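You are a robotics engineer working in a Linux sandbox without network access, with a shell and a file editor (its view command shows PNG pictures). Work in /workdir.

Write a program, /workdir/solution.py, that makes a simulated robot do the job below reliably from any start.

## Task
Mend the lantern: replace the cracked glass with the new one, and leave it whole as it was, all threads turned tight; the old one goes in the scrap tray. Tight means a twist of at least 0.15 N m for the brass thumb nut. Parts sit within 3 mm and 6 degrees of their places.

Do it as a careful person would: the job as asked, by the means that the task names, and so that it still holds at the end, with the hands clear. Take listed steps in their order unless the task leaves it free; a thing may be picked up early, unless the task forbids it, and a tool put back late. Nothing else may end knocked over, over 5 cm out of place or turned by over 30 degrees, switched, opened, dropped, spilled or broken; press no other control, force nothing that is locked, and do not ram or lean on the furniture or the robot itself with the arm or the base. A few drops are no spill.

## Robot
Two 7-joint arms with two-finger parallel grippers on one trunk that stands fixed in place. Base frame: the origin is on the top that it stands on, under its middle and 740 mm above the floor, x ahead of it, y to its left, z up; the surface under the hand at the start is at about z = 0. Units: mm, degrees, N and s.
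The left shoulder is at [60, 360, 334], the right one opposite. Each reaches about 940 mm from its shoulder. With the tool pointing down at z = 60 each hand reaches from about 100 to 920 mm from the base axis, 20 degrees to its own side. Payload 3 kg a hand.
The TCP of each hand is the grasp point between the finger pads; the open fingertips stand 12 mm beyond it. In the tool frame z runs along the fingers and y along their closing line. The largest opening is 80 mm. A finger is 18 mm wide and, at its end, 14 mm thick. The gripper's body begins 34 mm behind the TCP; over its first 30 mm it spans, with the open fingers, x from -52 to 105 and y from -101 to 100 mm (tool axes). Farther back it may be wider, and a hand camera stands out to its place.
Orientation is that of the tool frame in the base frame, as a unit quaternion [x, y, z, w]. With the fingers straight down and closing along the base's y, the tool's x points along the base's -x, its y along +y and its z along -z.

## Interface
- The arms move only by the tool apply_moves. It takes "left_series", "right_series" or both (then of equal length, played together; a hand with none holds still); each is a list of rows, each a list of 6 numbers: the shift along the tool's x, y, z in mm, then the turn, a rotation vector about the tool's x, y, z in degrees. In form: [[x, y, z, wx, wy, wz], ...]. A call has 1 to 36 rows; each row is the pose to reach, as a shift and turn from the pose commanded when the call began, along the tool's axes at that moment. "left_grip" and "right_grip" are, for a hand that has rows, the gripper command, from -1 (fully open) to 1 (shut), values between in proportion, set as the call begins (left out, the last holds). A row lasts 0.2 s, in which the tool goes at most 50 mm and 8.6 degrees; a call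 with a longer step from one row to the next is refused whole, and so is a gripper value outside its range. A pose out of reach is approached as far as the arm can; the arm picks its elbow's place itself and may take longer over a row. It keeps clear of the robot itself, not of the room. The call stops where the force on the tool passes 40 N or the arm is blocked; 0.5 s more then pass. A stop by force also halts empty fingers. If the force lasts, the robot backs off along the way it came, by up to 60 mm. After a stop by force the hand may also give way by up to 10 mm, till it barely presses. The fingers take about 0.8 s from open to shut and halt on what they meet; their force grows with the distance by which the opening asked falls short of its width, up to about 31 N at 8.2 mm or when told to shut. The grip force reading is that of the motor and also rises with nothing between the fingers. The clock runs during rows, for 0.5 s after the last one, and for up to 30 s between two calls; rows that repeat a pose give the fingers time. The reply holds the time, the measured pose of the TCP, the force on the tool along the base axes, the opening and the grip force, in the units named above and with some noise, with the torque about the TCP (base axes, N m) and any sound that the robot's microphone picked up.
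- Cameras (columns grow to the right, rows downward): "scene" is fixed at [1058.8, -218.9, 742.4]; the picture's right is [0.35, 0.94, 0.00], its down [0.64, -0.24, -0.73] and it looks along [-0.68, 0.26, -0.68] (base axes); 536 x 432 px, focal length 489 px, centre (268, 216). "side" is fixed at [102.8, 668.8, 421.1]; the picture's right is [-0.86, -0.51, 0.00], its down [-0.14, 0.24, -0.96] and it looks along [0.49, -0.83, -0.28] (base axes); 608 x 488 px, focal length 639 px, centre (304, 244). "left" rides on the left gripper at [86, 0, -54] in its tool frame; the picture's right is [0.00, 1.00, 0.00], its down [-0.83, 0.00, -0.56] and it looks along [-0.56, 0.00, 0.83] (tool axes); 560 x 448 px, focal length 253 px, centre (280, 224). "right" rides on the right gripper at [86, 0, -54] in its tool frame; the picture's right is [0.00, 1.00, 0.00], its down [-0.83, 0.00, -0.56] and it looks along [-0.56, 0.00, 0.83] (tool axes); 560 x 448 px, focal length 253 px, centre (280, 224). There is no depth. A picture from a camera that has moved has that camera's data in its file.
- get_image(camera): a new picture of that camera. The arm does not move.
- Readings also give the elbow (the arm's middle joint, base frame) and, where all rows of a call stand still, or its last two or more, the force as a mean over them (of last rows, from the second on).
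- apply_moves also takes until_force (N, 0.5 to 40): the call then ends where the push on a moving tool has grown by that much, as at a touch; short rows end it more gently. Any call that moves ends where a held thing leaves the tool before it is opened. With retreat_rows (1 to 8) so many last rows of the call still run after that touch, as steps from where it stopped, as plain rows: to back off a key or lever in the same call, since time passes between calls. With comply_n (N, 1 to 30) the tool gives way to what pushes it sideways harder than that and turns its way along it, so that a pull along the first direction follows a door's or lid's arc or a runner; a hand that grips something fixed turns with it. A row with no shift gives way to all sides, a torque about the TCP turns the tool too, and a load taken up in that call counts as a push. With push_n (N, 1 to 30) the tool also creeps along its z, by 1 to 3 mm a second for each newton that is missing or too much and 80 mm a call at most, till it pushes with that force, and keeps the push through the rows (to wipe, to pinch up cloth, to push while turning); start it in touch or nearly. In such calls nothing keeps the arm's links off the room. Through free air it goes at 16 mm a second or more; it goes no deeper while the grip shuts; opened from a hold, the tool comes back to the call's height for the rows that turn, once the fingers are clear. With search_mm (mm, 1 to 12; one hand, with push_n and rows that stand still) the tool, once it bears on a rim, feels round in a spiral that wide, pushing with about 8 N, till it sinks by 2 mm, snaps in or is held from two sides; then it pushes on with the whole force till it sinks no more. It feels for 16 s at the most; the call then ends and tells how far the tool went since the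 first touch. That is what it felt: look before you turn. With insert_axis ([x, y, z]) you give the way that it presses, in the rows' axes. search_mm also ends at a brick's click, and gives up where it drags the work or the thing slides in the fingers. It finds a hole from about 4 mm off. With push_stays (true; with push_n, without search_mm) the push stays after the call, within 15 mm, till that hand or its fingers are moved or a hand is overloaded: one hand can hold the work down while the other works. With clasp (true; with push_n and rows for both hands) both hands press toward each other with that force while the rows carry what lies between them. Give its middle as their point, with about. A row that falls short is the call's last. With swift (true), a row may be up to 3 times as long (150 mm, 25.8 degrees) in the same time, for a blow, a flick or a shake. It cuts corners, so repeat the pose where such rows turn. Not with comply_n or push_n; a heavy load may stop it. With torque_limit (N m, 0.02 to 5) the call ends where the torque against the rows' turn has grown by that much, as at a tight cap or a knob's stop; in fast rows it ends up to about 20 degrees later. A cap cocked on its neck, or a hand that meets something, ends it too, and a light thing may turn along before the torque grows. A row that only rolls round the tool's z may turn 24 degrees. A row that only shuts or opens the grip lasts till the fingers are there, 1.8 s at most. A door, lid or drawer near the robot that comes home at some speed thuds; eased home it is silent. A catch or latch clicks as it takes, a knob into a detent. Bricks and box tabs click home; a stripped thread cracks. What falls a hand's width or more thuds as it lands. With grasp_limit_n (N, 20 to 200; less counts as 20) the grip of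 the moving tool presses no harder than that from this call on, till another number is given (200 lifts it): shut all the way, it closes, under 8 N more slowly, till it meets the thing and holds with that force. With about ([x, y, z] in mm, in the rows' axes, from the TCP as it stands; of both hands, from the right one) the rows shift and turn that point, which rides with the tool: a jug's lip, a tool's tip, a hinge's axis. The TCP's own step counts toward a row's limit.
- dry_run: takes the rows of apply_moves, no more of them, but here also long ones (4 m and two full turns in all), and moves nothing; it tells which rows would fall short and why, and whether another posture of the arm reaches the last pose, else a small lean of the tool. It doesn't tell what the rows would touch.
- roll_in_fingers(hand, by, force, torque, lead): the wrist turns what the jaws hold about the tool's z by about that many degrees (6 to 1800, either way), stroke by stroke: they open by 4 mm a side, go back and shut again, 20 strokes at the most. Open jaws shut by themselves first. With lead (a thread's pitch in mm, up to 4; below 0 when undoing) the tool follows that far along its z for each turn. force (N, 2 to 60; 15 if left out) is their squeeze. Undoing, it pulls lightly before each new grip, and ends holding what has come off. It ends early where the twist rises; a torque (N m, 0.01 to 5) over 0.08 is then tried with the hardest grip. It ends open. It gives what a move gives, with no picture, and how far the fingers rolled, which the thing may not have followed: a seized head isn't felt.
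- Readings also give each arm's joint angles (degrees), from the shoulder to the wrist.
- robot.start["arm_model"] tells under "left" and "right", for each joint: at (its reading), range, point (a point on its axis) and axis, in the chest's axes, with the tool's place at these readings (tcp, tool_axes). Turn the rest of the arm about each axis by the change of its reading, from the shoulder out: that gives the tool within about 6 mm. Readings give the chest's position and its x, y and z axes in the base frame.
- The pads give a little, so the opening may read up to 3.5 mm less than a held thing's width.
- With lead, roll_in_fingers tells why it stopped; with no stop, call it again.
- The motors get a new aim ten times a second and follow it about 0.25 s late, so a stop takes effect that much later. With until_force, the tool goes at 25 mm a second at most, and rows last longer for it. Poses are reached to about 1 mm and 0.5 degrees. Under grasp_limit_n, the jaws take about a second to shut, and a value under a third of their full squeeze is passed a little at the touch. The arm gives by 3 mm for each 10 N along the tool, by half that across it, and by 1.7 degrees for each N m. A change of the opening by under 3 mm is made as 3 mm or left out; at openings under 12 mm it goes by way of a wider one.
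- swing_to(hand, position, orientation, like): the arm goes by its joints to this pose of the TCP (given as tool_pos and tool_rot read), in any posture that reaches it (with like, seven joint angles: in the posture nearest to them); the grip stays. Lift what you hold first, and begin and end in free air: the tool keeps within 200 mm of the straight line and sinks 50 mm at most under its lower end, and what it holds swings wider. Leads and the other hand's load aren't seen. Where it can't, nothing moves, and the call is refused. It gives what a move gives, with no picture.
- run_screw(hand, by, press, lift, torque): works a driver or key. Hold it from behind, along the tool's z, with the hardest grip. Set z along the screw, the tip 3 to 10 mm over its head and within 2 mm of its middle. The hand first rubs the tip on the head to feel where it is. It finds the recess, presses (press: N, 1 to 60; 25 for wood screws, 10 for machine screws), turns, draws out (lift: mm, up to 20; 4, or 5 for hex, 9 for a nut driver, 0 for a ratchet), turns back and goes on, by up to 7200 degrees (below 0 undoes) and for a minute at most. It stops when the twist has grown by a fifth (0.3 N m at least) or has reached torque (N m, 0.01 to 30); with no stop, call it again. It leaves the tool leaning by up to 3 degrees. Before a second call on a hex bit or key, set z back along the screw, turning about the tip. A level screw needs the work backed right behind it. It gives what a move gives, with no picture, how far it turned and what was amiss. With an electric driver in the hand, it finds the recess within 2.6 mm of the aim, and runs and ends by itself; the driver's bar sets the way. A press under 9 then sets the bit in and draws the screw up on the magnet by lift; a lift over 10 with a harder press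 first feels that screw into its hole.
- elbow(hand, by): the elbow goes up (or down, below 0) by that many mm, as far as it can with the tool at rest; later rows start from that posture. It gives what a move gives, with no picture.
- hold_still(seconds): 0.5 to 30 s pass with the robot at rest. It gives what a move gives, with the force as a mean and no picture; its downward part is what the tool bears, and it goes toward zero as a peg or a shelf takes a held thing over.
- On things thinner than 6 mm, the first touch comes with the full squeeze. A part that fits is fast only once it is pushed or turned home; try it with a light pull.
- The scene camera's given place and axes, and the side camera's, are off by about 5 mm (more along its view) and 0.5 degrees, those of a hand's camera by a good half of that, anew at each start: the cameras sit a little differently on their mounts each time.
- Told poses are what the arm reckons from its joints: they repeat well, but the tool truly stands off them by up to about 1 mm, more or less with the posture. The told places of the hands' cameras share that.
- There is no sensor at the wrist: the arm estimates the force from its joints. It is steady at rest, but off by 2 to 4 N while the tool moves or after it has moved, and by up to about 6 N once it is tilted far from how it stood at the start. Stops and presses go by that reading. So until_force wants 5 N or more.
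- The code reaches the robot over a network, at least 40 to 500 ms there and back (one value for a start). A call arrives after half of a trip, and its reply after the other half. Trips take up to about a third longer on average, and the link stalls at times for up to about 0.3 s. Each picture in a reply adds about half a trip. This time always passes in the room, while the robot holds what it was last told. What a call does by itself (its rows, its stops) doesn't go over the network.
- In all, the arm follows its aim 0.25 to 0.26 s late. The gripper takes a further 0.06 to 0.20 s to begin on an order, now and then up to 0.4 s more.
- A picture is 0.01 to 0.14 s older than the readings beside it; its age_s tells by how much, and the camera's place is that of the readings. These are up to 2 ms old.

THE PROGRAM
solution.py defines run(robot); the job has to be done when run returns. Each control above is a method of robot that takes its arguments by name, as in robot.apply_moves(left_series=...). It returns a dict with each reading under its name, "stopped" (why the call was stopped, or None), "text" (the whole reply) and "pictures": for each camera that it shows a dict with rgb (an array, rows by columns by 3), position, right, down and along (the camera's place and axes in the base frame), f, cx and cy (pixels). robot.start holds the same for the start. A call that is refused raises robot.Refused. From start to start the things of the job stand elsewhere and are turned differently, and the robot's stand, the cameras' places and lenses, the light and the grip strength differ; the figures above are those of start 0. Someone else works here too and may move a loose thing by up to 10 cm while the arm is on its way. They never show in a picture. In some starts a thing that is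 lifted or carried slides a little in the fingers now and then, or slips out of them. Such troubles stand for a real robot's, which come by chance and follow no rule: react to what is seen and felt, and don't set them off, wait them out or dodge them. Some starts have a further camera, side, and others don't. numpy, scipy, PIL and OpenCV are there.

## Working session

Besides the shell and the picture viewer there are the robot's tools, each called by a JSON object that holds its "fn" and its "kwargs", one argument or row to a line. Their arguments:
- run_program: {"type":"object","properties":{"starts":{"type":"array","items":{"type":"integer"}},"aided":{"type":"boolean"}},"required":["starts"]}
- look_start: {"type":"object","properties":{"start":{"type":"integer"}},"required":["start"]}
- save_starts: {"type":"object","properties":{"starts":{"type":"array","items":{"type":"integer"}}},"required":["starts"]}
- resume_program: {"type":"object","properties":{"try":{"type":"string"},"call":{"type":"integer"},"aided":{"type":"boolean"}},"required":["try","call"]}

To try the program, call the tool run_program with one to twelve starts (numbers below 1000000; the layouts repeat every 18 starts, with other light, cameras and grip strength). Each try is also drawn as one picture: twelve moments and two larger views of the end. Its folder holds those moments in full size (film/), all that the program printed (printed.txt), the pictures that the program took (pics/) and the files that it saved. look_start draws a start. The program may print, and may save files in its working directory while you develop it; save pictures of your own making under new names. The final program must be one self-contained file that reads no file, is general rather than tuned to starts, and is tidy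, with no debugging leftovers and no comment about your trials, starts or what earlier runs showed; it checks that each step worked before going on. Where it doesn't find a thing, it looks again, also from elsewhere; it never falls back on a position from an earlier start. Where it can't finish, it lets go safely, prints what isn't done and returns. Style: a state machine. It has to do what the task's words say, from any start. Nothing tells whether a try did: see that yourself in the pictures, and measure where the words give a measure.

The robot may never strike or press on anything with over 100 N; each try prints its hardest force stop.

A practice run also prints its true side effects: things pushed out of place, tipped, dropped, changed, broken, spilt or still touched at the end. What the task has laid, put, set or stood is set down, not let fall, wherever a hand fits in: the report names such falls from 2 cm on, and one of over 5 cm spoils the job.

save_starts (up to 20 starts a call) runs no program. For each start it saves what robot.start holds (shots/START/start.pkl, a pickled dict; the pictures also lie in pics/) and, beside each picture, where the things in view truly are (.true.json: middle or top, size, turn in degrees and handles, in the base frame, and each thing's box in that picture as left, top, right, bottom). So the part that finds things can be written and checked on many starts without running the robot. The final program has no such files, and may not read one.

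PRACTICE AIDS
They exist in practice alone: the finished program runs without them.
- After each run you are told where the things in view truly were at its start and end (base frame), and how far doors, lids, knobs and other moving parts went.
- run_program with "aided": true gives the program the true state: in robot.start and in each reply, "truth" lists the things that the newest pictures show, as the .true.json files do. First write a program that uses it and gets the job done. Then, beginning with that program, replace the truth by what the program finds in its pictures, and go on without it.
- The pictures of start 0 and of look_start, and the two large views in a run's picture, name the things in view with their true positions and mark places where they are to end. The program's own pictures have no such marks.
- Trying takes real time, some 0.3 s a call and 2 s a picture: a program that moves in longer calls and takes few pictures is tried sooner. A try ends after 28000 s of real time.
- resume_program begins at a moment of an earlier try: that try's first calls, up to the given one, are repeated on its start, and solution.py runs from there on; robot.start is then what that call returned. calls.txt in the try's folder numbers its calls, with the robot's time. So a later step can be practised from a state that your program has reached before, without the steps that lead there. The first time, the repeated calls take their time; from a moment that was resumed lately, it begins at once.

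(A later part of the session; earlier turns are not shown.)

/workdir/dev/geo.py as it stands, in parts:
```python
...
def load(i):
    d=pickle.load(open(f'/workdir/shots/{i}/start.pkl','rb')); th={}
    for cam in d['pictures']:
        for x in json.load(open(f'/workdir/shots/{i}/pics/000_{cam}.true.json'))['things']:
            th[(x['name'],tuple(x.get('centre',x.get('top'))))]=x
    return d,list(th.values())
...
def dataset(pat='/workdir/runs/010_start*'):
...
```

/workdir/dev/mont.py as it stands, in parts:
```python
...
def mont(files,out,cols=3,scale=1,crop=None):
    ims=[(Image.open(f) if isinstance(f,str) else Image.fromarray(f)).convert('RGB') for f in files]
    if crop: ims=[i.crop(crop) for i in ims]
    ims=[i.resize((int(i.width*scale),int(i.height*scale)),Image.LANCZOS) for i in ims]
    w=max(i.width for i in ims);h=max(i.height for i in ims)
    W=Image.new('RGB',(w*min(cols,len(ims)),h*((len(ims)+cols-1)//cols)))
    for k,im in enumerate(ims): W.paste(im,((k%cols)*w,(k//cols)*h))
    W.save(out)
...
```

```bash
cd /workdir; cat dev/p1_view.py
```

```text
# ---------------------------------------------------------------------------------- pictures

# Mixes of red, green and blue that are high on a material and low on what lies round it.
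CHANNELS = {"brass": (0, 1, -1), "copper": (1, -1, 0), "iron": (-1, 0, 0.5),
            "hole": (-0.5, -0.5, 0), "frost": (-0.5, 0, 1)}


def log_colour(rgb):
    """Redness, yellowness and brightness, as logarithms."""
    logs = np.log(cv2.GaussianBlur(rgb, (0, 0), 0.7) + 8.0)
    return np.dstack([logs[..., 0] - logs[..., 1], logs[..., 1] - logs[..., 2], logs.mean(-1)])


def wood_colour(rgb):
    """The commonest yellowish colour of a picture: the table's, under this camera's cast."""
    colours = log_colour(rgb.astype(np.float32)).reshape(-1, 3)
    counts, reds, yellows = np.histogram2d(colours[:, 0], colours[:, 1], (40, 24), ((-0.1, 0.3), (0.2, 0.44)))
    i, j = np.unravel_index(ndimage.gaussian_filter(counts, 1.5).argmax(), counts.shape)
    near = length(colours[:, :2] - [reds[i], yellows[j]]) < 0.04
    return np.median(colours[near], axis=0) if near.any() else np.array([0.13, 0.3, 5.0])


class Camera:
    """What is learnt about a camera: the error of its told mount, and the table's colour in it."""

    def __init__(self):
        self.mount = np.zeros(6)
        self.wood = None
        self.calibrated = False


class View:
    """A picture, with the pose and opening of the hand that carries its camera."""

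    def __init__(self, picture, camera, tool=None, opening=0.0):
        self.rgb = picture["rgb"].astype(np.float32)
        axes = np.array([picture["right"], picture["down"], picture["along"]]).T
        self.told = Pose(picture["position"], Rotation.from_matrix(axes).as_matrix())
        self.focal = picture["f"]
        self.centre = np.array([picture["cx"], picture["cy"]]) - 0.5
        self.camera, self.tool, self.opening = camera, tool, opening
        self.wood = wood_colour(self.rgb) if camera.wood is None else camera.wood
        self.maps = {}

    def eye(self, mount=None):
        mount = self.camera.mount if mount is None else mount
        return self.told * Pose(mount[:3], turn(mount[3:]))

    def project(self, points, mount=None):
        seen = self.eye(mount).inverse()(points)
        return seen[..., :2] / np.maximum(seen[..., 2:], 1e-3) * self.focal + self.centre

    def onto_plane(self, pixels, z):
        eye = self.eye()
        flat = (np.asarray(pixels, float) - self.centre) / self.focal
        rays = np.concatenate([flat, np.ones(flat.shape[:-1] + (1,))], -1) @ eye.axes.T
        return eye.place + rays * ((z - eye.place[2]) / np.minimum(rays[..., 2:], -1e-3))

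    def map(self, name):
        if name not in self.maps:
            self.maps[name] = np.ascontiguousarray(self.make_map(name), np.float32)
        return self.maps[name]

    def make_map(self, name):
        if name in CHANNELS:
            return cv2.GaussianBlur(self.rgb @ np.float32(CHANNELS[name]), (0, 0), 0.6)
        if name == "colour":
            return log_colour(self.rgb) - self.wood
        if name == "open":
            return self.open_area()
        red, yellow, bright = np.moveaxis(self.map("colour"), -1, 0)
        if name == "is wood":
            return (abs(red - 0.01) < 0.08) & (abs(yellow - 0.03) < 0.1) & (bright > -0.9)
        if name == "is copper":
            return (red > 0.11) & (yellow < red + 0.15) & (yellow > -0.15)
        if name == "is brass":
            return (yellow > 0.3) & (yellow > red + 0.2)
        if name == "is dark":
            return (bright < -0.45) & (red < 0.0) & (yellow < -0.1)
        if name == "is grey":
            return (yellow < -0.19) & (red < 0.02)
        if name == "is paper":
            return (yellow < -0.17) & (red < 0.02) & (bright > -0.3)
        if name == "haze":
            return np.clip(-yellow - red, 0.0, 0.3) / 0.3
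        if name == "streak":
            blue = np.log(self.map("frost").clip(-20) + 80.0)
            hat = cv2.morphologyEx(blue, cv2.MORPH_TOPHAT, cv2.getStructuringElement(cv2.MORPH_ELLIPSE, (9, 9)))
            return cv2.GaussianBlur(np.clip(hat / 0.25, 0.0, 1.0), (0, 0), 1.2)
        raise KeyError(name)

    def open_area(self):
        """One where the picture is not hidden by the hand's own fingers and body."""
        area = np.zeros(self.rgb.shape[:2], np.uint8)
        area[2:-2, 2:-2] = 1
        if self.tool is not None:
            gap, slack = self.opening / 2, 0.5 if self.camera.calibrated else 6.0
            boxes = [((-9, 9), (side * gap, side * (gap + 14)), (-10, 12)) for side in (-1, 1)]
            boxes += [((-11, 11), (side * (gap + 4), side * (gap + 30)), (-45, -10)) for side in (-1, 1)]
            boxes += [((-30, 22), (-100, 100), (-50, -36))]
            for box in boxes:
                spans = [(min(span) - slack, max(span) + slack) for span in box]
                corners = np.stack(np.meshgrid(*spans), -1).reshape(-1, 3)
                outline = cv2.convexHull(self.project(self.tool(corners)).clip(-2000, 2000).astype(np.int32))
                cv2.fillConvexPoly(area, outline, 0)
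        return area

    def read(self, name, pixels, method=cv2.INTER_LINEAR):
        """A map's values at pixels (an array of any shape by 2); zero outside the picture."""
        count = int(np.prod(pixels.shape[:-1]))
        flat = np.zeros((-(-count // 1024) * 1024, 2), np.float32)
        flat[:count] = pixels.reshape(-1, 2).clip(-99, 9999)
        values = cv2.remap(self.map(name), flat.reshape(-1, 1024, 2), None, method)
        return values.ravel()[:count].reshape(pixels.shape[:-1])


def share(views, name, points):
    """For each row of points: the mean of a map over those in sight, and how many views' worth that is."""
    total = seen = 0.0
    for view in views:
        pixels = view.project(points)
        in_sight = view.read("open", pixels)
        total = total + (view.read(name, pixels) * in_sight).mean(-1)
        seen = seen + in_sight.mean(-1)
    return total / np.maximum(seen, 0.4), seen


# ---------------------------------------------------------------------------------- fitting outlines

# An edge is the outline of an upright cylinder ("rim"), or the upper and lower border of its
# wall ("band").  The channel is higher inside the edge.  A solid hides what lies behind it.
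Edge = namedtuple("Edge", "kind channel x radius bottom top count")
Solid = namedtuple("Solid", "x radius bottom top")
Shape = namedtuple("Shape", "edges solids")
Fit = namedtuple("Fit", "pose support seen")

NUT = Shape([Edge("rim", "brass", 0, NUT_R, NUT_H, NUT_H, 48),
             Edge("rim", "hole", 0, NUT_HOLE_R, NUT_H, NUT_H, 12)], [])
ROOF = Shape([Edge("rim", "copper", 0, ROOF_R, 0, ROOF_T, 90)]
             + [Edge("rim", "hole", x, ROOF_HOLE_R, ROOF_T, ROOF_T, 20) for x in (-ROD_OFFSET, ROD_OFFSET)],
             [Solid(0, CHIMNEY_R + 1, 10, CHIMNEY_TOP), Solid(0, 9, CHIMNEY_TOP, ROOF_H), Solid(0, 24, 5, 10)])
GLASS = Shape([Edge("band", "frost", 0, GLASS_R, low, high, 48) for low, high in GLASS_BANDS], [])


def lantern_shape(roof, nuts):
    """The lantern with or without its roof, and with those nuts (two flags) that are screwed down."""
    edges, solids = [Edge("rim", "iron", 0, FOOT_R, 0, FOOT_EDGE, 72)], []
    if roof:
        solids += [Solid(s.x, s.radius, s.bottom + COLLAR_TOP, s.top + COLLAR_TOP) for s in ROOF.solids]
        solids.append(Solid(0, ROOF_R + 2, COLLAR_TOP, NUT_SEAT - 1))
    if roof and all(nuts):
        edges.append(Edge("rim", "copper", 0, ROOF_R, COLLAR_TOP, NUT_SEAT, 60))
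    for x, nut in zip((ROD_OFFSET, -ROD_OFFSET), nuts):
        if nut:
            edges.append(Edge("rim", "brass", x, NUT_R, NUT_SEAT + NUT_H, NUT_SEAT + NUT_H, 40))
        elif roof:
            edges.append(Edge("rim", "brass", x, 2.0, ROD_TOP - 4, ROD_TOP, 12))
            edges.append(Edge("rim", "brass", x, 3.0, NUT_SEAT, THREAD_TOP, 12))
            solids.append(Solid(x, 1.9, THREAD_TOP, ROD_TOP))
        else:
            edges.append(Edge("rim", "brass", x, COLLAR_R, COLLAR_TOP - 4, COLLAR_TOP, 40))
            solids.append(Solid(x, 3.5, COLLAR_TOP + 1, ROD_TOP))
    return Shape(edges, solids)


def outline(edge, eye):
    """Points of an edge as seen from an eye (all in the part's frame), with tangents and outward directions."""
    radial = heading(np.arange(edge.count) * 360.0 / edge.count)
    tangent = np.cross(UP, radial)
    base = np.array([edge.x, 0.0, 0.0]) + edge.radius * radial
    if edge.kind == "band":
        outward = np.repeat([-UP, UP], edge.count, axis=0)
        return np.r_[base + edge.bottom * UP, base + edge.top * UP], np.r_[tangent, tangent], outward
    facing = ((eye - base) * radial).sum(-1) > 0
    return base + np.where(facing, edge.bottom, edge.top)[:, None] * UP, tangent, radial


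def hidden(points, eye, solids):
    behind = np.zeros(len(points), bool)
    rise = eye[2] - points[:, 2]
    for solid in solids:
        for z in np.linspace(solid.bottom, solid.top, 6):
            part = (z - points[:, 2]) / np.where(abs(rise) < 1e-6, 1e-6, rise)
            crossing = points + part[:, None] * (eye - points)
            behind |= (part > 0) & (part < 1) & (np.hypot(crossing[:, 0] - solid.x, crossing[:, 1]) < solid.radius)
    return behind


def find_edges(view, shape, pose, mount, reach):
    """Looks across the expected edges for the real ones.

    Gives the points on the part, the pixels found, the normals in the picture and which were found.
    """
    eye = pose.inverse()(view.eye(mount).place)
    steps = np.arange(-reach - 1.5, reach + 1.51, 0.5)
    results = []
    for edge in shape.edges:
        points, tangent, outward = outline(edge, eye)
        pixels = view.project(pose(points), mount)
        along = view.project(pose(points + 0.1 * tangent), mount) - pixels
        normal = along[:, ::-1] * [1, -1] / np.maximum(length(along), 1e-9)[:, None]
        out = ((view.project(pose(points + 0.1 * outward), mount) - pixels) * normal).sum(-1)
        normal *= np.sign(out)[:, None]
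        keep = (view.read("open", pixels) > 0.99) & ~hidden(points, eye, shape.solids) & (abs(out) > 0.01)
        if not keep.any():
            continue
        points, pixels, normal = points[keep], pixels[keep], normal[keep]
        profile = view.read(edge.channel, pixels[:, None] + steps[:, None] * normal[:, None], cv2.INTER_CUBIC)
        fall = profile[:, :-2] - profile[:, 2:]
        nearness = np.exp(-0.5 * (steps[3:-3] / reach) ** 2)
        peak = (fall[:, 2:-2] * nearness).argmax(-1) + 2
        before, top, after = (fall[np.arange(len(fall)), peak + k] for k in (-1, 0, 1))
        offset = steps[peak + 1] + (0.25 * (before - after) / np.minimum(before - 2 * top + after, -1e-6)).clip(-0.5, 0.5)
        found = (top > 4.0) & (top >= 0.9 * np.maximum(before, after))
        results.append((points, pixels + offset[:, None] * normal, normal, found))
    return [np.concatenate(column) for column in zip(*results)] if results else None


def fit(views, shape, pose, freedom, reach=8.0, camera=None):
    """Moves a pose till the shape's edges lie on those in the views.

    freedom says how far the pose may be off: three shifts and three turns along the base axes.
    With a camera, its mount is fitted too.  support is the share of the edges in sight that match.
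    """
    spread = np.r_[freedom, [10.0] * 3 + [1.0] * 3 if camera else [0.0] * 6]
    free = np.flatnonzero(spread)
    values = np.r_[np.zeros(6), camera.mount if camera else np.zeros(6)]

    def unpack(v):
        return Pose(pose.place + v[:3], turn(v[3:6]) @ pose.axes), v[6:] if camera else None

    def misses(v, matches):
        moved, mount = unpack(v)
        return np.concatenate([((view.project(moved(points), mount) - pixels) * normal).sum(-1)
                               for view, (points, pixels, normal, _) in matches])

    for width in (reach, reach, max(reach / 2, 2.0), max(reach / 4, 2.0), 2.0):
        matches = [(view, find_edges(view, shape, *unpack(values), width)) for view in views]
        matches = [match for match in matches if match[1] is not None]
        if not matches:
            return Fit(pose, 0.0, 0.0)
        found = np.concatenate([edges[3] for _, edges in matches])
        for softness in (1.0, 0.6, 0.3, 0.2):
            miss = misses(values, matches)
            slopes = np.stack([(misses(values + 0.01 * np.eye(12)[k], matches) - miss) / 0.01 for k in free], -1)
            weighted = slopes.T * (found / (1.0 + (miss / (softness * width)) ** 2))
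            prior = 1.0 / spread[free] ** 2
            values[free] -= np.linalg.solve(weighted @ slopes + np.diag(prior), weighted @ miss + prior * values[free])
    support = float(np.mean(found & (abs(misses(values, matches)) < 1.0)))
    if camera and support > 0.6:
        camera.mount, camera.calibrated = values[6:], True
    total = sum(edge.count * (2 if edge.kind == "band" else 1) for edge in shape.edges)
    return Fit(unpack(values)[0], support, len(found) / total)


STANDING = (20, 20, 0, 0, 0, 0)
STANDING_TURNED = (20, 20, 0, 0, 0, 20)
SCREWED = (10, 10, 10, 0, 0, 0)
HELD = (10, 10, 10, 10, 10, 0)
```

```bash
cd /workdir; cat dev/p2_find.py; cat dev/t1.py; cat dev/geo.py; cat dev/mont.py
```

```text
# ---------------------------------------------------------------------------------- finding things

WORK_CENTRE, WORK_REACH = np.array([350.0, 0.0, 0.0]), 700.0


def best_place(score, centre, reach, step, yaws=(0.0,)):
    """The upright pose with the highest score(places, yaw): on a grid, then on a finer one."""
    best = (-np.inf, None, 0.0)
    places, yaw_step = grid(centre, reach, step), (yaws[1] - yaws[0] if len(yaws) > 1 else 0.0)
    for _ in range(2):
        for yaw in yaws:
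            values = score(places, yaw)
            if values.max() > best[0]:
                best = (float(values.max()), places[values.argmax()], float(yaw))
        places = grid(best[1], step, step / 4)
        yaws = np.unique(best[2] + yaw_step * np.linspace(-1, 1, 9))
    return Pose.upright(best[1], best[2]), best[0]


def toward_eye(view, places, radius, z, angles):
    """Points round each place, at the given angles from the side that faces the camera."""
    return places[:, None] + radius * heading(bearing(view.eye().place - places)[:, None] + angles) + z * UP


def find_lantern(views, centre=WORK_CENTRE, reach=WORK_REACH):
    """The closed lantern: a copper disc of the roof's size with the dark foot showing beneath it."""
    def score(places, _):
        total = 0.0
        for view in views:
            inside = share([view], "is copper", places[:, None] + ring(58, NUT_SEAT, 20))[0]
            outside = share([view], "is copper", places[:, None] + ring(90, NUT_SEAT, 20))[0]
            foot = share([view], "is dark", toward_eye(view, places, 62, 12, np.linspace(-40, 40, 6)))[0]
            total = total + (inside - outside).clip(0) * (0.25 + 0.75 * foot)
        return total
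    return best_place(score, centre, reach, 10.0)


def find_foot(views, centre, reach):
    """The lantern in any state, by its dark foot with the table round it."""
    def score(places, _):
        total = 0.0
        for view in views:
            side = np.linspace(-70, 70, 12)
            inside = share([view], "is dark", toward_eye(view, places, 64, 12, side))[0]
            outside = share([view], "is dark", toward_eye(view, places, 82, 0, side))[0]
            total = total + (inside - outside).clip(0)
        return total / len(views)
    return best_place(score, centre, reach, 6.0)


def find_rod_line(views, place, z, name="is brass"):
    """The yaw (of two opposite ones) at which a material shows at both rods' places."""
    yaws = np.arange(0.0, 180.0, 1.0)
    patch = np.r_[ring(0, z, 1), ring(3, z, 6), ring(7, z, 8)]
    values = sum(share(views, name, at_height(place, 0) + side * ROD_OFFSET * heading(yaws)[:, None] + patch)[0]
                 for side in (-1, 1))
    return float(yaws[ndimage.gaussian_filter1d(values, 2.0, mode="wrap").argmax()])


def rectangle(half_x, half_y, z, count):
    """Points along the sides of a rectangle, short of its corners."""
    t, one = np.linspace(-0.8, 0.8, count), np.ones(count)
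    sides = np.concatenate([np.c_[t, one], np.c_[t, -one], np.c_[one, t], np.c_[-one, t]])
    return np.c_[sides * [half_x, half_y], np.full(len(sides), z)]


def find_tray(views, centre, reach):
    """A grey rectangle of the tray's size with no grey round it."""
    x, y = TRAY_SIZE[0] / 2, TRAY_SIZE[1] / 2
    inside = np.r_[rectangle(x - 9, y - 9, TRAY_H, 4), rectangle(x / 2, y / 2, 20, 2)]
    outside = np.r_[rectangle(x + 12, y + 12, TRAY_H, 4), rectangle(x + 12, y + 12, 0, 4)]

    def score(places, yaw):
        spin = Pose.upright(np.zeros(3), yaw)
        return (share(views, "is grey", places[:, None] + spin(inside))[0]
                - share(views, "is grey", places[:, None] + spin(outside))[0])
    return best_place(score, centre, reach, 14.0, np.arange(0.0, 180.0, 20.0))


def find_leaflet(views, lantern):
    """The leaning sheet, by its white border.  It faces along its own -y."""
    width, depth, height = LEAFLET_SIZE

    def face(across, up):
        across, up = np.broadcast_arrays(across, up)
        return np.stack([across * width / 2, (up - 0.5) * depth, up * height], -1)

    along, rising = np.linspace(-0.9, 0.9, 8), np.linspace(0.1, 0.9, 5)
    inside = np.r_[face(along, 0.05), face(-0.93, rising), face(0.93, rising), face(along[::2], 0.5)]
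    outside = np.r_[face(along, 0.0) - [0, 14, 0], face(-1.08, rising), face(1.08, rising)]

    def score(places, yaw):
        spin = Pose.upright(np.zeros(3), yaw)
        fronts = [view for view in views if (view.eye().place - lantern.place) @ spin([0, -height, depth]) > 0]
        faces_lantern = (lantern.place - places) @ spin.axes[:, 1] < -depth / 2 - FOOT_R
        values = np.zeros(len(places))
        if fronts and faces_lantern.any():
            chosen = places[faces_lantern, None]
            white, seen = share(fronts, "is paper", chosen + spin(inside))
            values[faces_lantern] = (white - share(fronts, "is paper", chosen + spin(outside))[0]) * seen.clip(0, 1)
        return values
    return best_place(score, lantern.place, 420.0, 16.0, np.arange(0.0, 360.0, 8.0))


def find_glass(views, centre, reach, allowed):
    """The new glass, upright: two thin pale bands, one over the other, with the table round them."""
    bands = np.concatenate([ring(GLASS_R, np.mean(band), 20) for band in GLASS_BANDS])
    beside = np.concatenate([ring(GLASS_R + 9, np.mean(band), 20) for band in GLASS_BANDS])
    around = np.r_[ring(GLASS_R + 16, 0, 8), ring(GLASS_R + 16, GLASS_H, 8)]

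    def score(places, _):
        values, chosen = np.zeros(len(places)), allowed(places)
        if chosen.any():
            at = places[chosen, None]
            streak, seen = share(views, "streak", at + bands)
            wood = share(views, "is wood", at + around)[0]
            values[chosen] = (streak - share(views, "streak", at + beside)[0]) * wood.clip(0, 0.6) / 0.6 * seen.clip(0, 1)
        return values
    return best_place(score, centre, reach, 4.0)


class TableMap:
    """Where the views show bare table, and how far each place is from anything else."""
    REACH, STEP = 600.0, 5.0

    def __init__(self, views, centre):
        self.corner = centre[:2] - self.REACH
        places = grid(centre, self.REACH, self.STEP)
        side = int(round(np.sqrt(len(places))))
        self.places = places.reshape(side, side, 3)
        wood = np.zeros((side, side), bool)
        for view in views:
            seen = share([view], "is wood", places[:, None])[0].reshape(side, side)
            wood |= ndimage.uniform_filter(seen, 5) > 0.55
        self.wood = ndimage.binary_opening(wood, iterations=3)
        labels, count = ndimage.label(self.wood)
        if count:
            self.wood = labels == np.bincount(labels[self.wood]).argmax()
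        hull = np.zeros((side, side), np.uint8)
        if self.wood.any():
            cv2.fillConvexPoly(hull, cv2.convexHull(np.argwhere(self.wood)[:, ::-1].astype(np.int32)), 1)
        self.to_edge = ndimage.distance_transform_edt(np.pad(hull, 1))[1:-1, 1:-1] * self.STEP

    def lookup(self, table, places):
        cells = np.round((np.asarray(places)[..., :2] - self.corner) / self.STEP).astype(int).clip(0, len(table) - 1)
        return table[cells[..., 0], cells[..., 1]]

    def edge_distance(self, places):
        return self.lookup(self.to_edge, places)

    def bare(self, places):
        return self.lookup(self.wood, places)

import sys,time; sys.path.insert(0,'/workdir/dev')
from geo import load,dataset; from mont import *
exec(''.join(open(f'/workdir/dev/{f}.py').read() for f in('p0_head','p1_view','p2_find')))
np.set_printoptions(precision=1,suppress=True,linewidth=200)
def mk(l,cam):
    s=l['state']; h=l['cam']
    if h in('left','right'): return View(l['pic'],cam,Pose(s[h+'_tool_pos'],Rotation.from_quat(s[h+'_tool_rot']).as_matrix()),s[h+'_grip_width'])
    return View(l['pic'],cam)
if __name__=='__main__':
  for i in range(18):
    d,th=load(i); t=[x for x in th if x['name']=='lantern roof'][0]; t0=time.time(); o=[]
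    for cams in(['scene'],['side'],['scene','side']):
        p,s=find_lantern([View(d['pictures'][c],Camera()) for c in cams]); o+=[(p.place-t['centre'])[:2],round(s,2)]
    print(i,*o,round(time.time()-t0,1))
  ims=[]
  for d in dataset():
    cam=Camera(); T=d['T']; t0=time.time()
    S=[mk(l,cam) for l in d['L'] if l['tag']=='survey' and l['cam']!='scene']; cam.wood=S[0].wood
    sc=[mk(l,Camera()) for l in d['L'] if l['cam']=='scene']
    p,s=find_lantern(S); yaw=find_rod_line(S,p.place,143)
    V=[mk(l,cam) for l in d['L'] if l['tag']=='lantern']
    f=fit(V+S,lantern_shape(True,(1,1)),Pose.upright(p.place,yaw),STANDING_TURNED,10,cam)
    tr,st=find_tray(S,p.place,450); lf,sl=find_leaflet(S+sc,p); M=TableMap(S+sc,p.place)
    g,sg=find_glass(S,p.place,450,lambda P:(M.edge_distance(P)>10)&(length(P-p.place)>95))
    G=[mk(l,cam) for l in d['L'] if l['tag']=='glass']; fg=fit(G[1:2],GLASS,g,STANDING)
    e=lambda P,n:(P.place-T[n]['centre'])[:2] if n in T else None
    print(d['n'],'L',e(f.pose,'lantern roof'),round(f.support,2),'T',e(tr,'scrap tray'),round(wrap(2*(tr.yaw-T['scrap tray']['yaw']))/2),round(st,2),'Lf',e(lf,'leaflet'),'leaflet' in T and round(wrap(lf.yaw-T['leaflet']['yaw'])),round(sl,2),'G',e(g,'glass'),round(sg,2),e(fg.pose,'glass'),round(fg.support,2),round(time.time()-t0,1))
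    ims.append(np.dstack([M.wood*255,M.to_edge.clip(0,255),M.wood*100]).astype('u1'))
  mont(ims,'/workdir/v/a.png',6)
import numpy as np, cv2, pickle, json
def proj(c,P):
    d=np.asarray(P,float)-c['position']; z=d@c['along']
    return np.stack([c['cx']+c['f']*(d@c['right'])/z, c['cy']+c['f']*(d@c['down'])/z],-1),z
def load(i):
    d=pickle.load(open(f'/workdir/shots/{i}/start.pkl','rb')); th={}
    for cam in d['pictures']:
        for x in json.load(open(f'/workdir/shots/{i}/pics/000_{cam}.true.json'))['things']:
            th[(x['name'],tuple(x.get('centre',x.get('top'))))]=x
    return d,list(th.values())
import glob
def dataset(pat='/workdir/runs/010_start*'):
    out=[]
    for d in sorted(glob.glob(pat)):
        n=int(d.split('start')[-1]); L=pickle.load(open(d+'/log.pkl','rb'))
        _,th=load(n%18); T={}
        for t in th+[t for l in L for t in l['state']['truth']]:
            if 'centre' in t and 'nut' not in t['name']: T[t['name']]=t
        pics={}
        for cam in('scene','side','left','right'):
            try:
                from PIL import Image
                c={k:(np.array(v) if isinstance(v,list) else v) for k,v in json.load(open(f'{d}/pics/000_{cam}.json')).items()}
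                c['rgb']=np.array(Image.open(f'{d}/pics/000_{cam}.png').convert('RGB')); pics[cam]=c
            except FileNotFoundError: pass
        out.append(dict(n=n,L=L,T=T,start=pics))
    return out
import sys
from PIL import Image
def mont(files,out,cols=3,scale=1,crop=None):
    ims=[(Image.open(f) if isinstance(f,str) else Image.fromarray(f)).convert('RGB') for f in files]
    if crop: ims=[i.crop(crop) for i in ims]
    ims=[i.resize((int(i.width*scale),int(i.height*scale)),Image.LANCZOS) for i in ims]
    w=max(i.width for i in ims);h=max(i.height for i in ims)
    W=Image.new('RGB',(w*min(cols,len(ims)),h*((len(ims)+cols-1)//cols)))
    for k,im in enumerate(ims): W.paste(im,((k%cols)*w,(k//cols)*h))
    W.save(out)
if __name__=='__main__':
    mont(sys.argv[4:],sys.argv[1],int(sys.argv[2]),float(sys.argv[3]))
```

```bash
cd /workdir; cat dev/xlib.py; cat dev/e9lib.py; cat dev/e9.py; ls runs; ls v
```

```text
import numpy as np, pickle, time
from scipy.spatial.transform import Rotation as Rot

def down(yaw):
    """tool pointing down; yaw = direction (deg) in which the camera looks (tool -x)"""
    return Rot.from_euler('z', yaw, degrees=True) * Rot.from_quat([0,1,0,0])

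class X:
    def __init__(s, robot):
        s.r = robot; s.last = robot.start; s.log=[]; s.n=0; s.cmd={}
    def call(s, name, show=False, **k):
        try:
            r = getattr(s.r, name)(**k)
        except s.r.Refused as e:
            print('REFUSED', name, e); return None
        s.n+=1
        if name in('roll_in_fingers','swing_to') or r.get('stopped') or any(a in k for a in('push_n','comply_n','until_force','torque_limit')): s.cmd={}
        s.last = {**s.last, **r}
        if show: print('>>', s.n, name, {a:b for a,b in k.items() if 'series' not in a}, ' | '.join(l for l in r['text'].split('\n') if not l.startswith(('left_','right_','chest','time_s','left joints','right joints'))))
        return r
    def pose(s,h):
        return np.array(s.last[h+'_tool_pos']), Rot.from_quat(s.last[h+'_tool_rot'])
    def st(s,h,tag=''):
        l=s.last; p,R=s.pose(h)
        m=R.as_matrix()
        print(f"[{s.n}] {tag} t={l['time_s']} p={p} yaw={np.degrees(np.arctan2(-m[1,0],-m[0,0])):.1f} zax={np.round(m[:,2],3)} F={l[h+'_contact_force']} T={l[h+'_wrist_torque']} w={l[h+'_grip_width']} g={l[h+'_grasp_force']} stop={l['stopped']}")
    def move(s,h,p=None,R=None,step=30,astep=7,hold=1,grip=None,show=False,**k):
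        p0,R0=s.cmd.get(h) or s.pose(h)
        p=p0 if p is None else np.array(p,float); R=R0 if R is None else R
        d=R0.inv().apply(p-p0); w=(R0.inv()*R).as_rotvec(degrees=True)
        n=max(1,int(np.ceil(max(np.linalg.norm(d)/step,np.linalg.norm(w)/astep))))
        if n+hold>36:
            s.move(h,(p0+p)/2,R0*Rot.from_rotvec(w/2,degrees=True),step,astep,0,grip,show,**k)
            return s.move(h,p,R,step,astep,hold,grip,show,**k)
        rows=[[float(v) for v in np.r_[d,w]*min(1,(i+1)/n)] for i in range(n+hold)]
        k[h+'_series']=rows
        if grip is not None: k[h+'_grip']=grip
        s.cmd[h]=(p,R)
        return s.call('apply_moves',show=show,**k)
    def grip(s,h,width,n=1,show=False,**k):
        k[h+'_series']=[[0]*6]*n; k[h+'_grip']=float(np.clip(1-width/40,-1,1))
        return s.call('apply_moves',show=show,**k)
    def pic(s,cam,tag=''):
        r=s.call('get_image',camera=cam)
        s.log.append(dict(tag=tag,cam=cam,pic=r['pictures'][cam],state={k:v for k,v in s.last.items() if k not in('pictures','arm_model')}))
        return r['pictures'][cam]
    def save(s):
        pickle.dump(s.log,open('log.pkl','wb'))
    def truth(s,name):
        t=s.last['truth']
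        t=t['things'] if isinstance(t,dict) else t
        return [x for x in t if x['name']==name]
    def tr(s,*names):
        print('    truth:', ' | '.join(f"{t['name'][-9:]} {t.get('centre')} y{t.get('yaw')} t{t.get('tilt')}" for n in names for t in s.truth(n)))
    def sh(s,h,tag=''):
        l=s.last; p,R=s.pose(h); m=R.as_matrix()
        return f"{tag} p={p} y={np.degrees(np.arctan2(-m[1,0],-m[0,0])):.1f} F={l[h+'_contact_force']} Tz={l[h+'_wrist_torque'][2]} w={l[h+'_grip_width']} g={l[h+'_grasp_force']}"+(' STOP' if l['stopped'] else '')
SH={'left':np.array([60,360.]),'right':np.array([60,-360.])}
def wrap(a): return (a+180)%360-180
def polar(h,p):
    d=np.array(p[:2])-SH[h]; return np.hypot(*d),np.degrees(np.arctan2(d[1],d[0]))
def q7of(h,p,yaw):
    a=(polar(h,p)[1]-yaw)*(1 if h=='right' else -1)
    return wrap(a+45)-45
def reach(h,p):
    r,_=polar(h,p); d=np.hypot(r-88,p[2]+207-334); return r>280 and 265<d<690
def travel(x,h,p,yaw,grip=None):
    p0,R0=x.cmd.get(h) or x.pose(h); m=R0.as_matrix(); y0=np.degrees(np.arctan2(-m[1,0],-m[0,0]))
    r0,a0=polar(h,p0); r1,a1=polar(h,p); sg=1 if h=='right' else -1
    dy=(a1-a0)-sg*(q7of(h,p,yaw)-q7of(h,p0,y0))
    n=int(max(abs(r1-r0)/30,abs(a1-a0)*max(r0,r1)/57/30,abs(p[2]-p0[2])/30,abs(dy)/8))+1
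    P=[(np.r_[SH[h]+(r0+(r1-r0)*t)*np.array([np.cos(np.radians(a0+(a1-a0)*t)),np.sin(np.radians(a0+(a1-a0)*t))]),p0[2]+(p[2]-p0[2])*t],down(y0+dy*t)) for t in np.arange(1,n+1)/n]
    P.append(P[-1])
    for i in range(0,len(P),20):
        pc,Rc=x.cmd.get(h) or x.pose(h); Q=P[i:i+20]; x.cmd[h]=Q[-1]
        k={h+'_series':[[float(v) for v in np.r_[Rc.inv().apply(a-pc),(Rc.inv()*b).as_rotvec(degrees=True)]] for a,b in Q]}
        if grip is not None: k[h+'_grip']=grip
        r=x.call('apply_moves',**k)
        if r is None or r['stopped']: print('stop',r and r['stopped']); return
    e=np.linalg.norm(x.pose(h)[0]-p)
    if e>3: print('short',h,p,yaw,e,[l for l in r['text'].split('\n') if not l.startswith(('left_','right_','chest','time'))])
SH={'left':np.array([60,360.]),'right':np.array([60,-360.])}
def wrap(a): return (a+180)%360-180
def polar(h,p):
    d=np.array(p[:2])-SH[h]; return np.hypot(*d),np.degrees(np.arctan2(d[1],d[0]))
def q7of(h,p,yaw):
    a=(polar(h,p)[1]-yaw)*(1 if h=='right' else -1)
    return wrap(a+45)-45
def reach(h,p):
    r,_=polar(h,p); d=np.hypot(r-88,p[2]+207-334); return r>280 and 265<d<690
def travel(x,h,p,yaw,grip=None):
    p0,R0=x.cmd.get(h) or x.pose(h); m=R0.as_matrix(); y0=np.degrees(np.arctan2(-m[1,0],-m[0,0]))
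    r0,a0=polar(h,p0); r1,a1=polar(h,p); sg=1 if h=='right' else -1
    dy=(a1-a0)-sg*(q7of(h,p,yaw)-q7of(h,p0,y0))
    n=int(max(abs(r1-r0)/30,abs(a1-a0)*max(r0,r1)/57/30,abs(p[2]-p0[2])/30,abs(dy)/8))+1
    P=[(np.r_[SH[h]+(r0+(r1-r0)*t)*np.array([np.cos(np.radians(a0+(a1-a0)*t)),np.sin(np.radians(a0+(a1-a0)*t))]),p0[2]+(p[2]-p0[2])*t],down(y0+dy*t)) for t in np.arange(1,n+1)/n]
    P.append(P[-1])
    for i in range(0,len(P),20):
        pc,Rc=x.cmd.get(h) or x.pose(h); Q=P[i:i+20]; x.cmd[h]=Q[-1]
        k={h+'_series':[[float(v) for v in np.r_[Rc.inv().apply(a-pc),(Rc.inv()*b).as_rotvec(degrees=True)]] for a,b in Q]}
        if grip is not None: k[h+'_grip']=grip
        r=x.call('apply_moves',**k)
        if r is None or r['stopped']: print('stop',r and r['stopped']); return
    e=np.linalg.norm(x.pose(h)[0]-p)
    if e>3: print('short',h,p,yaw,e,[l for l in r['text'].split('\n') if not l.startswith(('left_','right_','chest','time'))])
def run(robot):
    x=X(robot)
    L=x.truth('lantern roof')[0]; c=np.array(L['centre'],float); c[2]=0
    g=np.array(x.truth('glass')[0]['centre'],float); g[2]=0
    t=np.array(x.truth('scrap tray')[0]['centre'],float); t[2]=0
    dirv=lambda a:np.array([np.cos(np.radians(a)),np.sin(np.radians(a)),0])
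    def park(h):
        s=1 if h=='left' else -1
        az=max(50,s*polar(h,c)[1]+100)*s
        travel(x,h,np.r_[SH[h]+430*dirv(az)[:2],400],az)
    def view(h,p,yaw,tag):
        while not reach(h,p) and polar(h,p)[0]>500: p=p-10*dirv(polar(h,p)[1])
        if not reach(h,p) or not -200<q7of(h,p,yaw)<112: print('skip',tag); return
        travel(x,h,p,yaw); x.pic(h,tag)
    h='left' if reach('left',c+[0,0,300]) and int(abs(g[0]))%2 else 'right'
    park('left' if h=='right' else 'right')
    az=polar(h,c)[1]
    for dy in (0,-80,80):
        view(h,c-120*dirv(az+dy)+[0,0,450],az+dy,'survey')
    x.pic('scene','survey')
    for dy in (-70,0,70):
        view(h,c+[0,0,300 if dy==-70 else 235],az+dy,'lantern')
    view(h,c+[0,0,300],az,'lantern')
    view(h,g+[0,0,300],polar(h,g)[1],'glass')
    view(h,g+[0,0,190],polar(h,g)[1],'glass')
    view(h,g+[0,0,300],polar(h,g)[1]+60,'glass')
    view(h,t+[0,0,300],polar(h,t)[1],'tray')
    x.save()
002_start0
003_start0
004_start0
005_start0
006_start0
007_start0
008_start0
009_start0
010_start19
010_start20
010_start21
010_start22
010_start23
010_start25
010_start27
010_start29
010_start31
010_start32
010_start34
010_start35
011_start7
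a.png
scene0.png
scene1.png
side0.png
side1.png
```

View /workdir/start0/pics/000_scene.png

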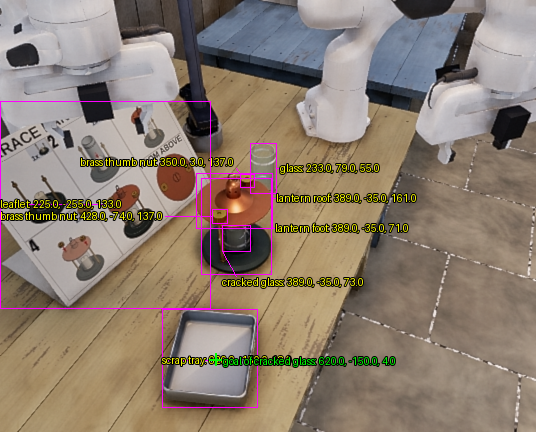

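View /workdir/v/a.png

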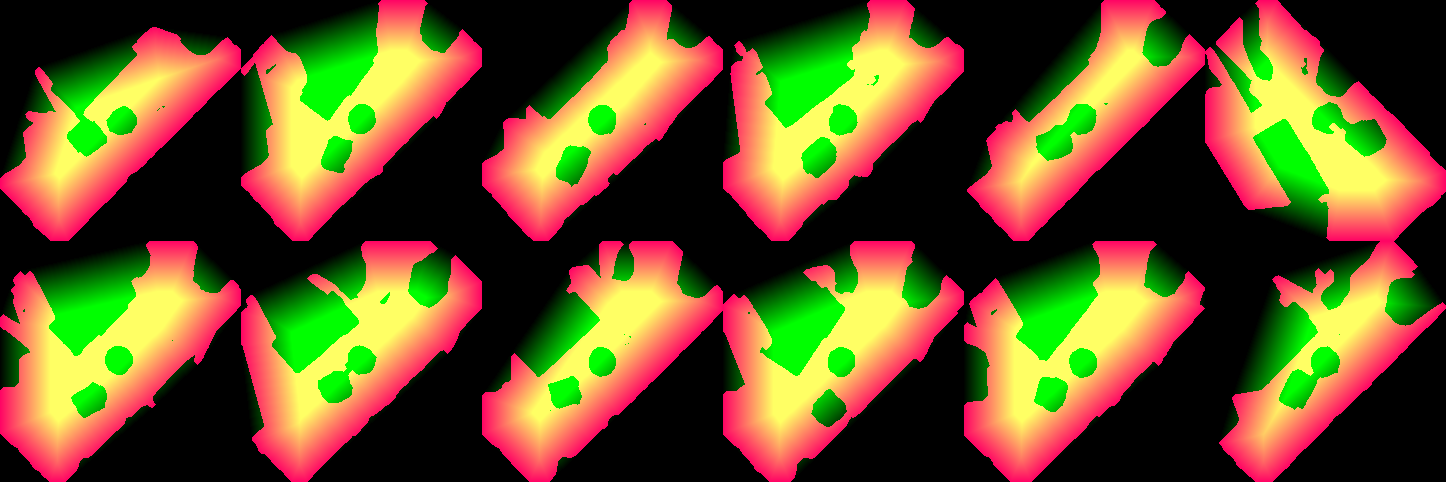

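```bash
cd /workdir/dev; cat > /tmp/a.py <<'E'
import sys; sys.path.insert(0,'/workdir/dev')
from geo import *; from mont import *
D=dataset(); ims=[]
for d in D:
    if d['n'] in (19,25,34,35):
        S=[l for l in d['L'] if l['tag']=='survey']
        print(d['n'],[l['cam'] for l in S])
        ims+=[l['pic']['rgb'] for l in S]+[np.zeros((10,10,3),'u1')]*(4-len(S))
mont(ims,'/workdir/v/a.png',4,0.75)
import json
for i in range(18):
    d,th=load(i); o=[]
    for n in('lantern roof','glass','scrap tray','leaflet'):
        t=[x for x in th if x['name']==n]
        o.append((t[0]['centre'][:2],t[0]['yaw']) if t else None)
    print(i,o,list(d['pictures']),d['left_tool_pos'],d['right_tool_pos'])
E
python3 /tmp/a.py
```

```text
19 ['right', 'right', 'right', 'scene']
25 ['right', 'right', 'right', 'scene']
34 ['left', 'left', 'left', 'scene']
35 ['right', 'right', 'right', 'scene']
0 [([389.0, -35.0], 135.0), ([233.0, 79.0], 7.0), ([620.0, -150.0], 154.0), ([225.0, -255.0], 126.0)] ['scene', 'right', 'left', 'side'] [616.1, 259.3, 330.1] [478.0, -227.7, 380.6]
1 [([460.0, -35.0], 135.0), ([400.0, 156.0], -89.0), ([539.0, -205.0], 38.0), None] ['scene', 'right', 'left', 'side'] [605.4, 248.0, 353.4] [567.5, -288.8, 384.1]
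2 [([460.0, -35.0], 135.0), ([354.0, 132.0], 0.0), ([639.0, -162.0], 156.0), None] ['scene', 'right', 'left', 'side'] [541.9, 170.6, 315.0] [606.9, -331.6, 319.7]
3 [([495.0, -71.0], 135.0), ([506.0, 138.0], 4.0), ([712.0, -217.0], 155.0), ([279.0, -258.0], 135.0)] ['scene', 'right', 'left', 'side'] [648.4, 177.7, 353.1] [497.6, -290.2, 318.6]
4 [([495.0, -71.0], 135.0), ([306.0, 70.0], 52.0), ([680.0, -188.0], 132.0), ([330.0, -237.0], 128.0)] ['scene', 'right', 'left', 'side'] [640.0, 190.8, 393.7] [529.6, -321.0, 313.9]
5 [([389.0, -35.0], 135.0), ([314.0, 68.0], 97.0), ([508.0, -179.0], 110.0), ([193.0, -219.0], 135.0)] ['scene', 'right', 'left', 'side'] [637.5, 234.7, 338.3] [482.5, -222.1, 348.2]
6 [([460.0, -35.0], 135.0), ([328.0, 70.0], 119.0), ([641.0, -92.0], 140.0), ([344.0, -286.0], 150.0)] ['scene', 'right', 'left', 'side'] [554.6, 233.4, 334.5] [544.8, -232.0, 324.5]
7 [([247.0, 318.0], -135.0), ([23.0, 198.0], -44.0), ([337.0, 510.0], -150.0), ([470.0, 137.0], -149.0)] ['scene', 'right', 'left', 'side'] [433.9, 512.9, 337.2] [554.7, 77.0, 313.7]
8 [([460.0, -35.0], 135.0), ([344.0, 71.0], 122.0), ([659.0, -127.0], 142.0), ([279.0, -276.0], 135.0)] ['scene', 'right', 'left', 'side'] [633.4, 271.5, 316.7] [520.7, -260.7, 404.9]
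9 [([460.0, -106.0], 135.0), ([373.0, 139.0], 82.0), ([659.0, -253.0], 120.0), ([232.0, -231.0], 135.0)] ['scene', 'right', 'left', 'side'] [555.9, 68.3, 327.7] [441.2, -322.2, 389.8]
10 [([460.0, -35.0], 135.0), ([456.0, 156.0], -150.0), ([617.0, -183.0], 104.0), None] ['scene', 'right', 'left', 'side'] [589.3, 171.3, 382.6] [621.4, -319.6, 355.5]
11 [([389.0, 35.0], 135.0), ([106.0, 143.0], 78.0), ([526.0, -98.0], 106.0), ([261.0, -190.0], 131.0)] ['scene', 'right', 'left', 'side'] [518.0, 216.5, 363.1] [530.9, -182.8, 402.9]
12 [([389.0, -35.0], 135.0), ([396.0, 155.0], -115.0), ([603.0, -77.0], 125.0), ([210.0, -202.0], 147.0)] ['scene', 'right', 'left', 'side'] [502.5, 175.1, 378.7] [552.1, -256.7, 319.4]
13 [([460.0, -106.0], 135.0), ([343.0, 17.0], -150.0), ([611.0, -290.0], 106.0), ([323.0, -333.0], 133.0)] ['scene', 'right', 'left', 'side'] [540.9, 31.7, 361.9] [416.2, -371.3, 328.7]
14 [([389.0, -35.0], 135.0), ([319.0, 72.0], 102.0), ([635.0, -96.0], 128.0), ([240.0, -212.0], 146.0)] ['scene', 'right', 'left', 'side'] [585.0, 142.4, 335.2] [586.1, -328.4, 311.1]
15 [([460.0, -106.0], 135.0), ([445.0, 69.0], -163.0), ([628.0, -291.0], 147.0), ([369.0, -372.0], 126.0)] ['scene', 'right', 'left', 'side'] [483.1, 43.6, 391.5] [476.5, -290.0, 306.8]
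16 [([460.0, -35.0], 135.0), ([363.0, 68.0], -171.0), ([611.0, -198.0], 164.0), ([229.0, -167.0], 142.0)] ['scene', 'right', 'left', 'side'] [642.1, 201.5, 384.3] [473.9, -232.9, 405.4]
17 [([318.0, -35.0], 135.0), ([194.0, 44.0], 175.0), ([451.0, -172.0], 154.0), ([234.0, -270.0], 136.0)] ['scene', 'right', 'left', 'side'] [560.4, 153.9, 375.0] [572.1, -320.7, 316.0]
```

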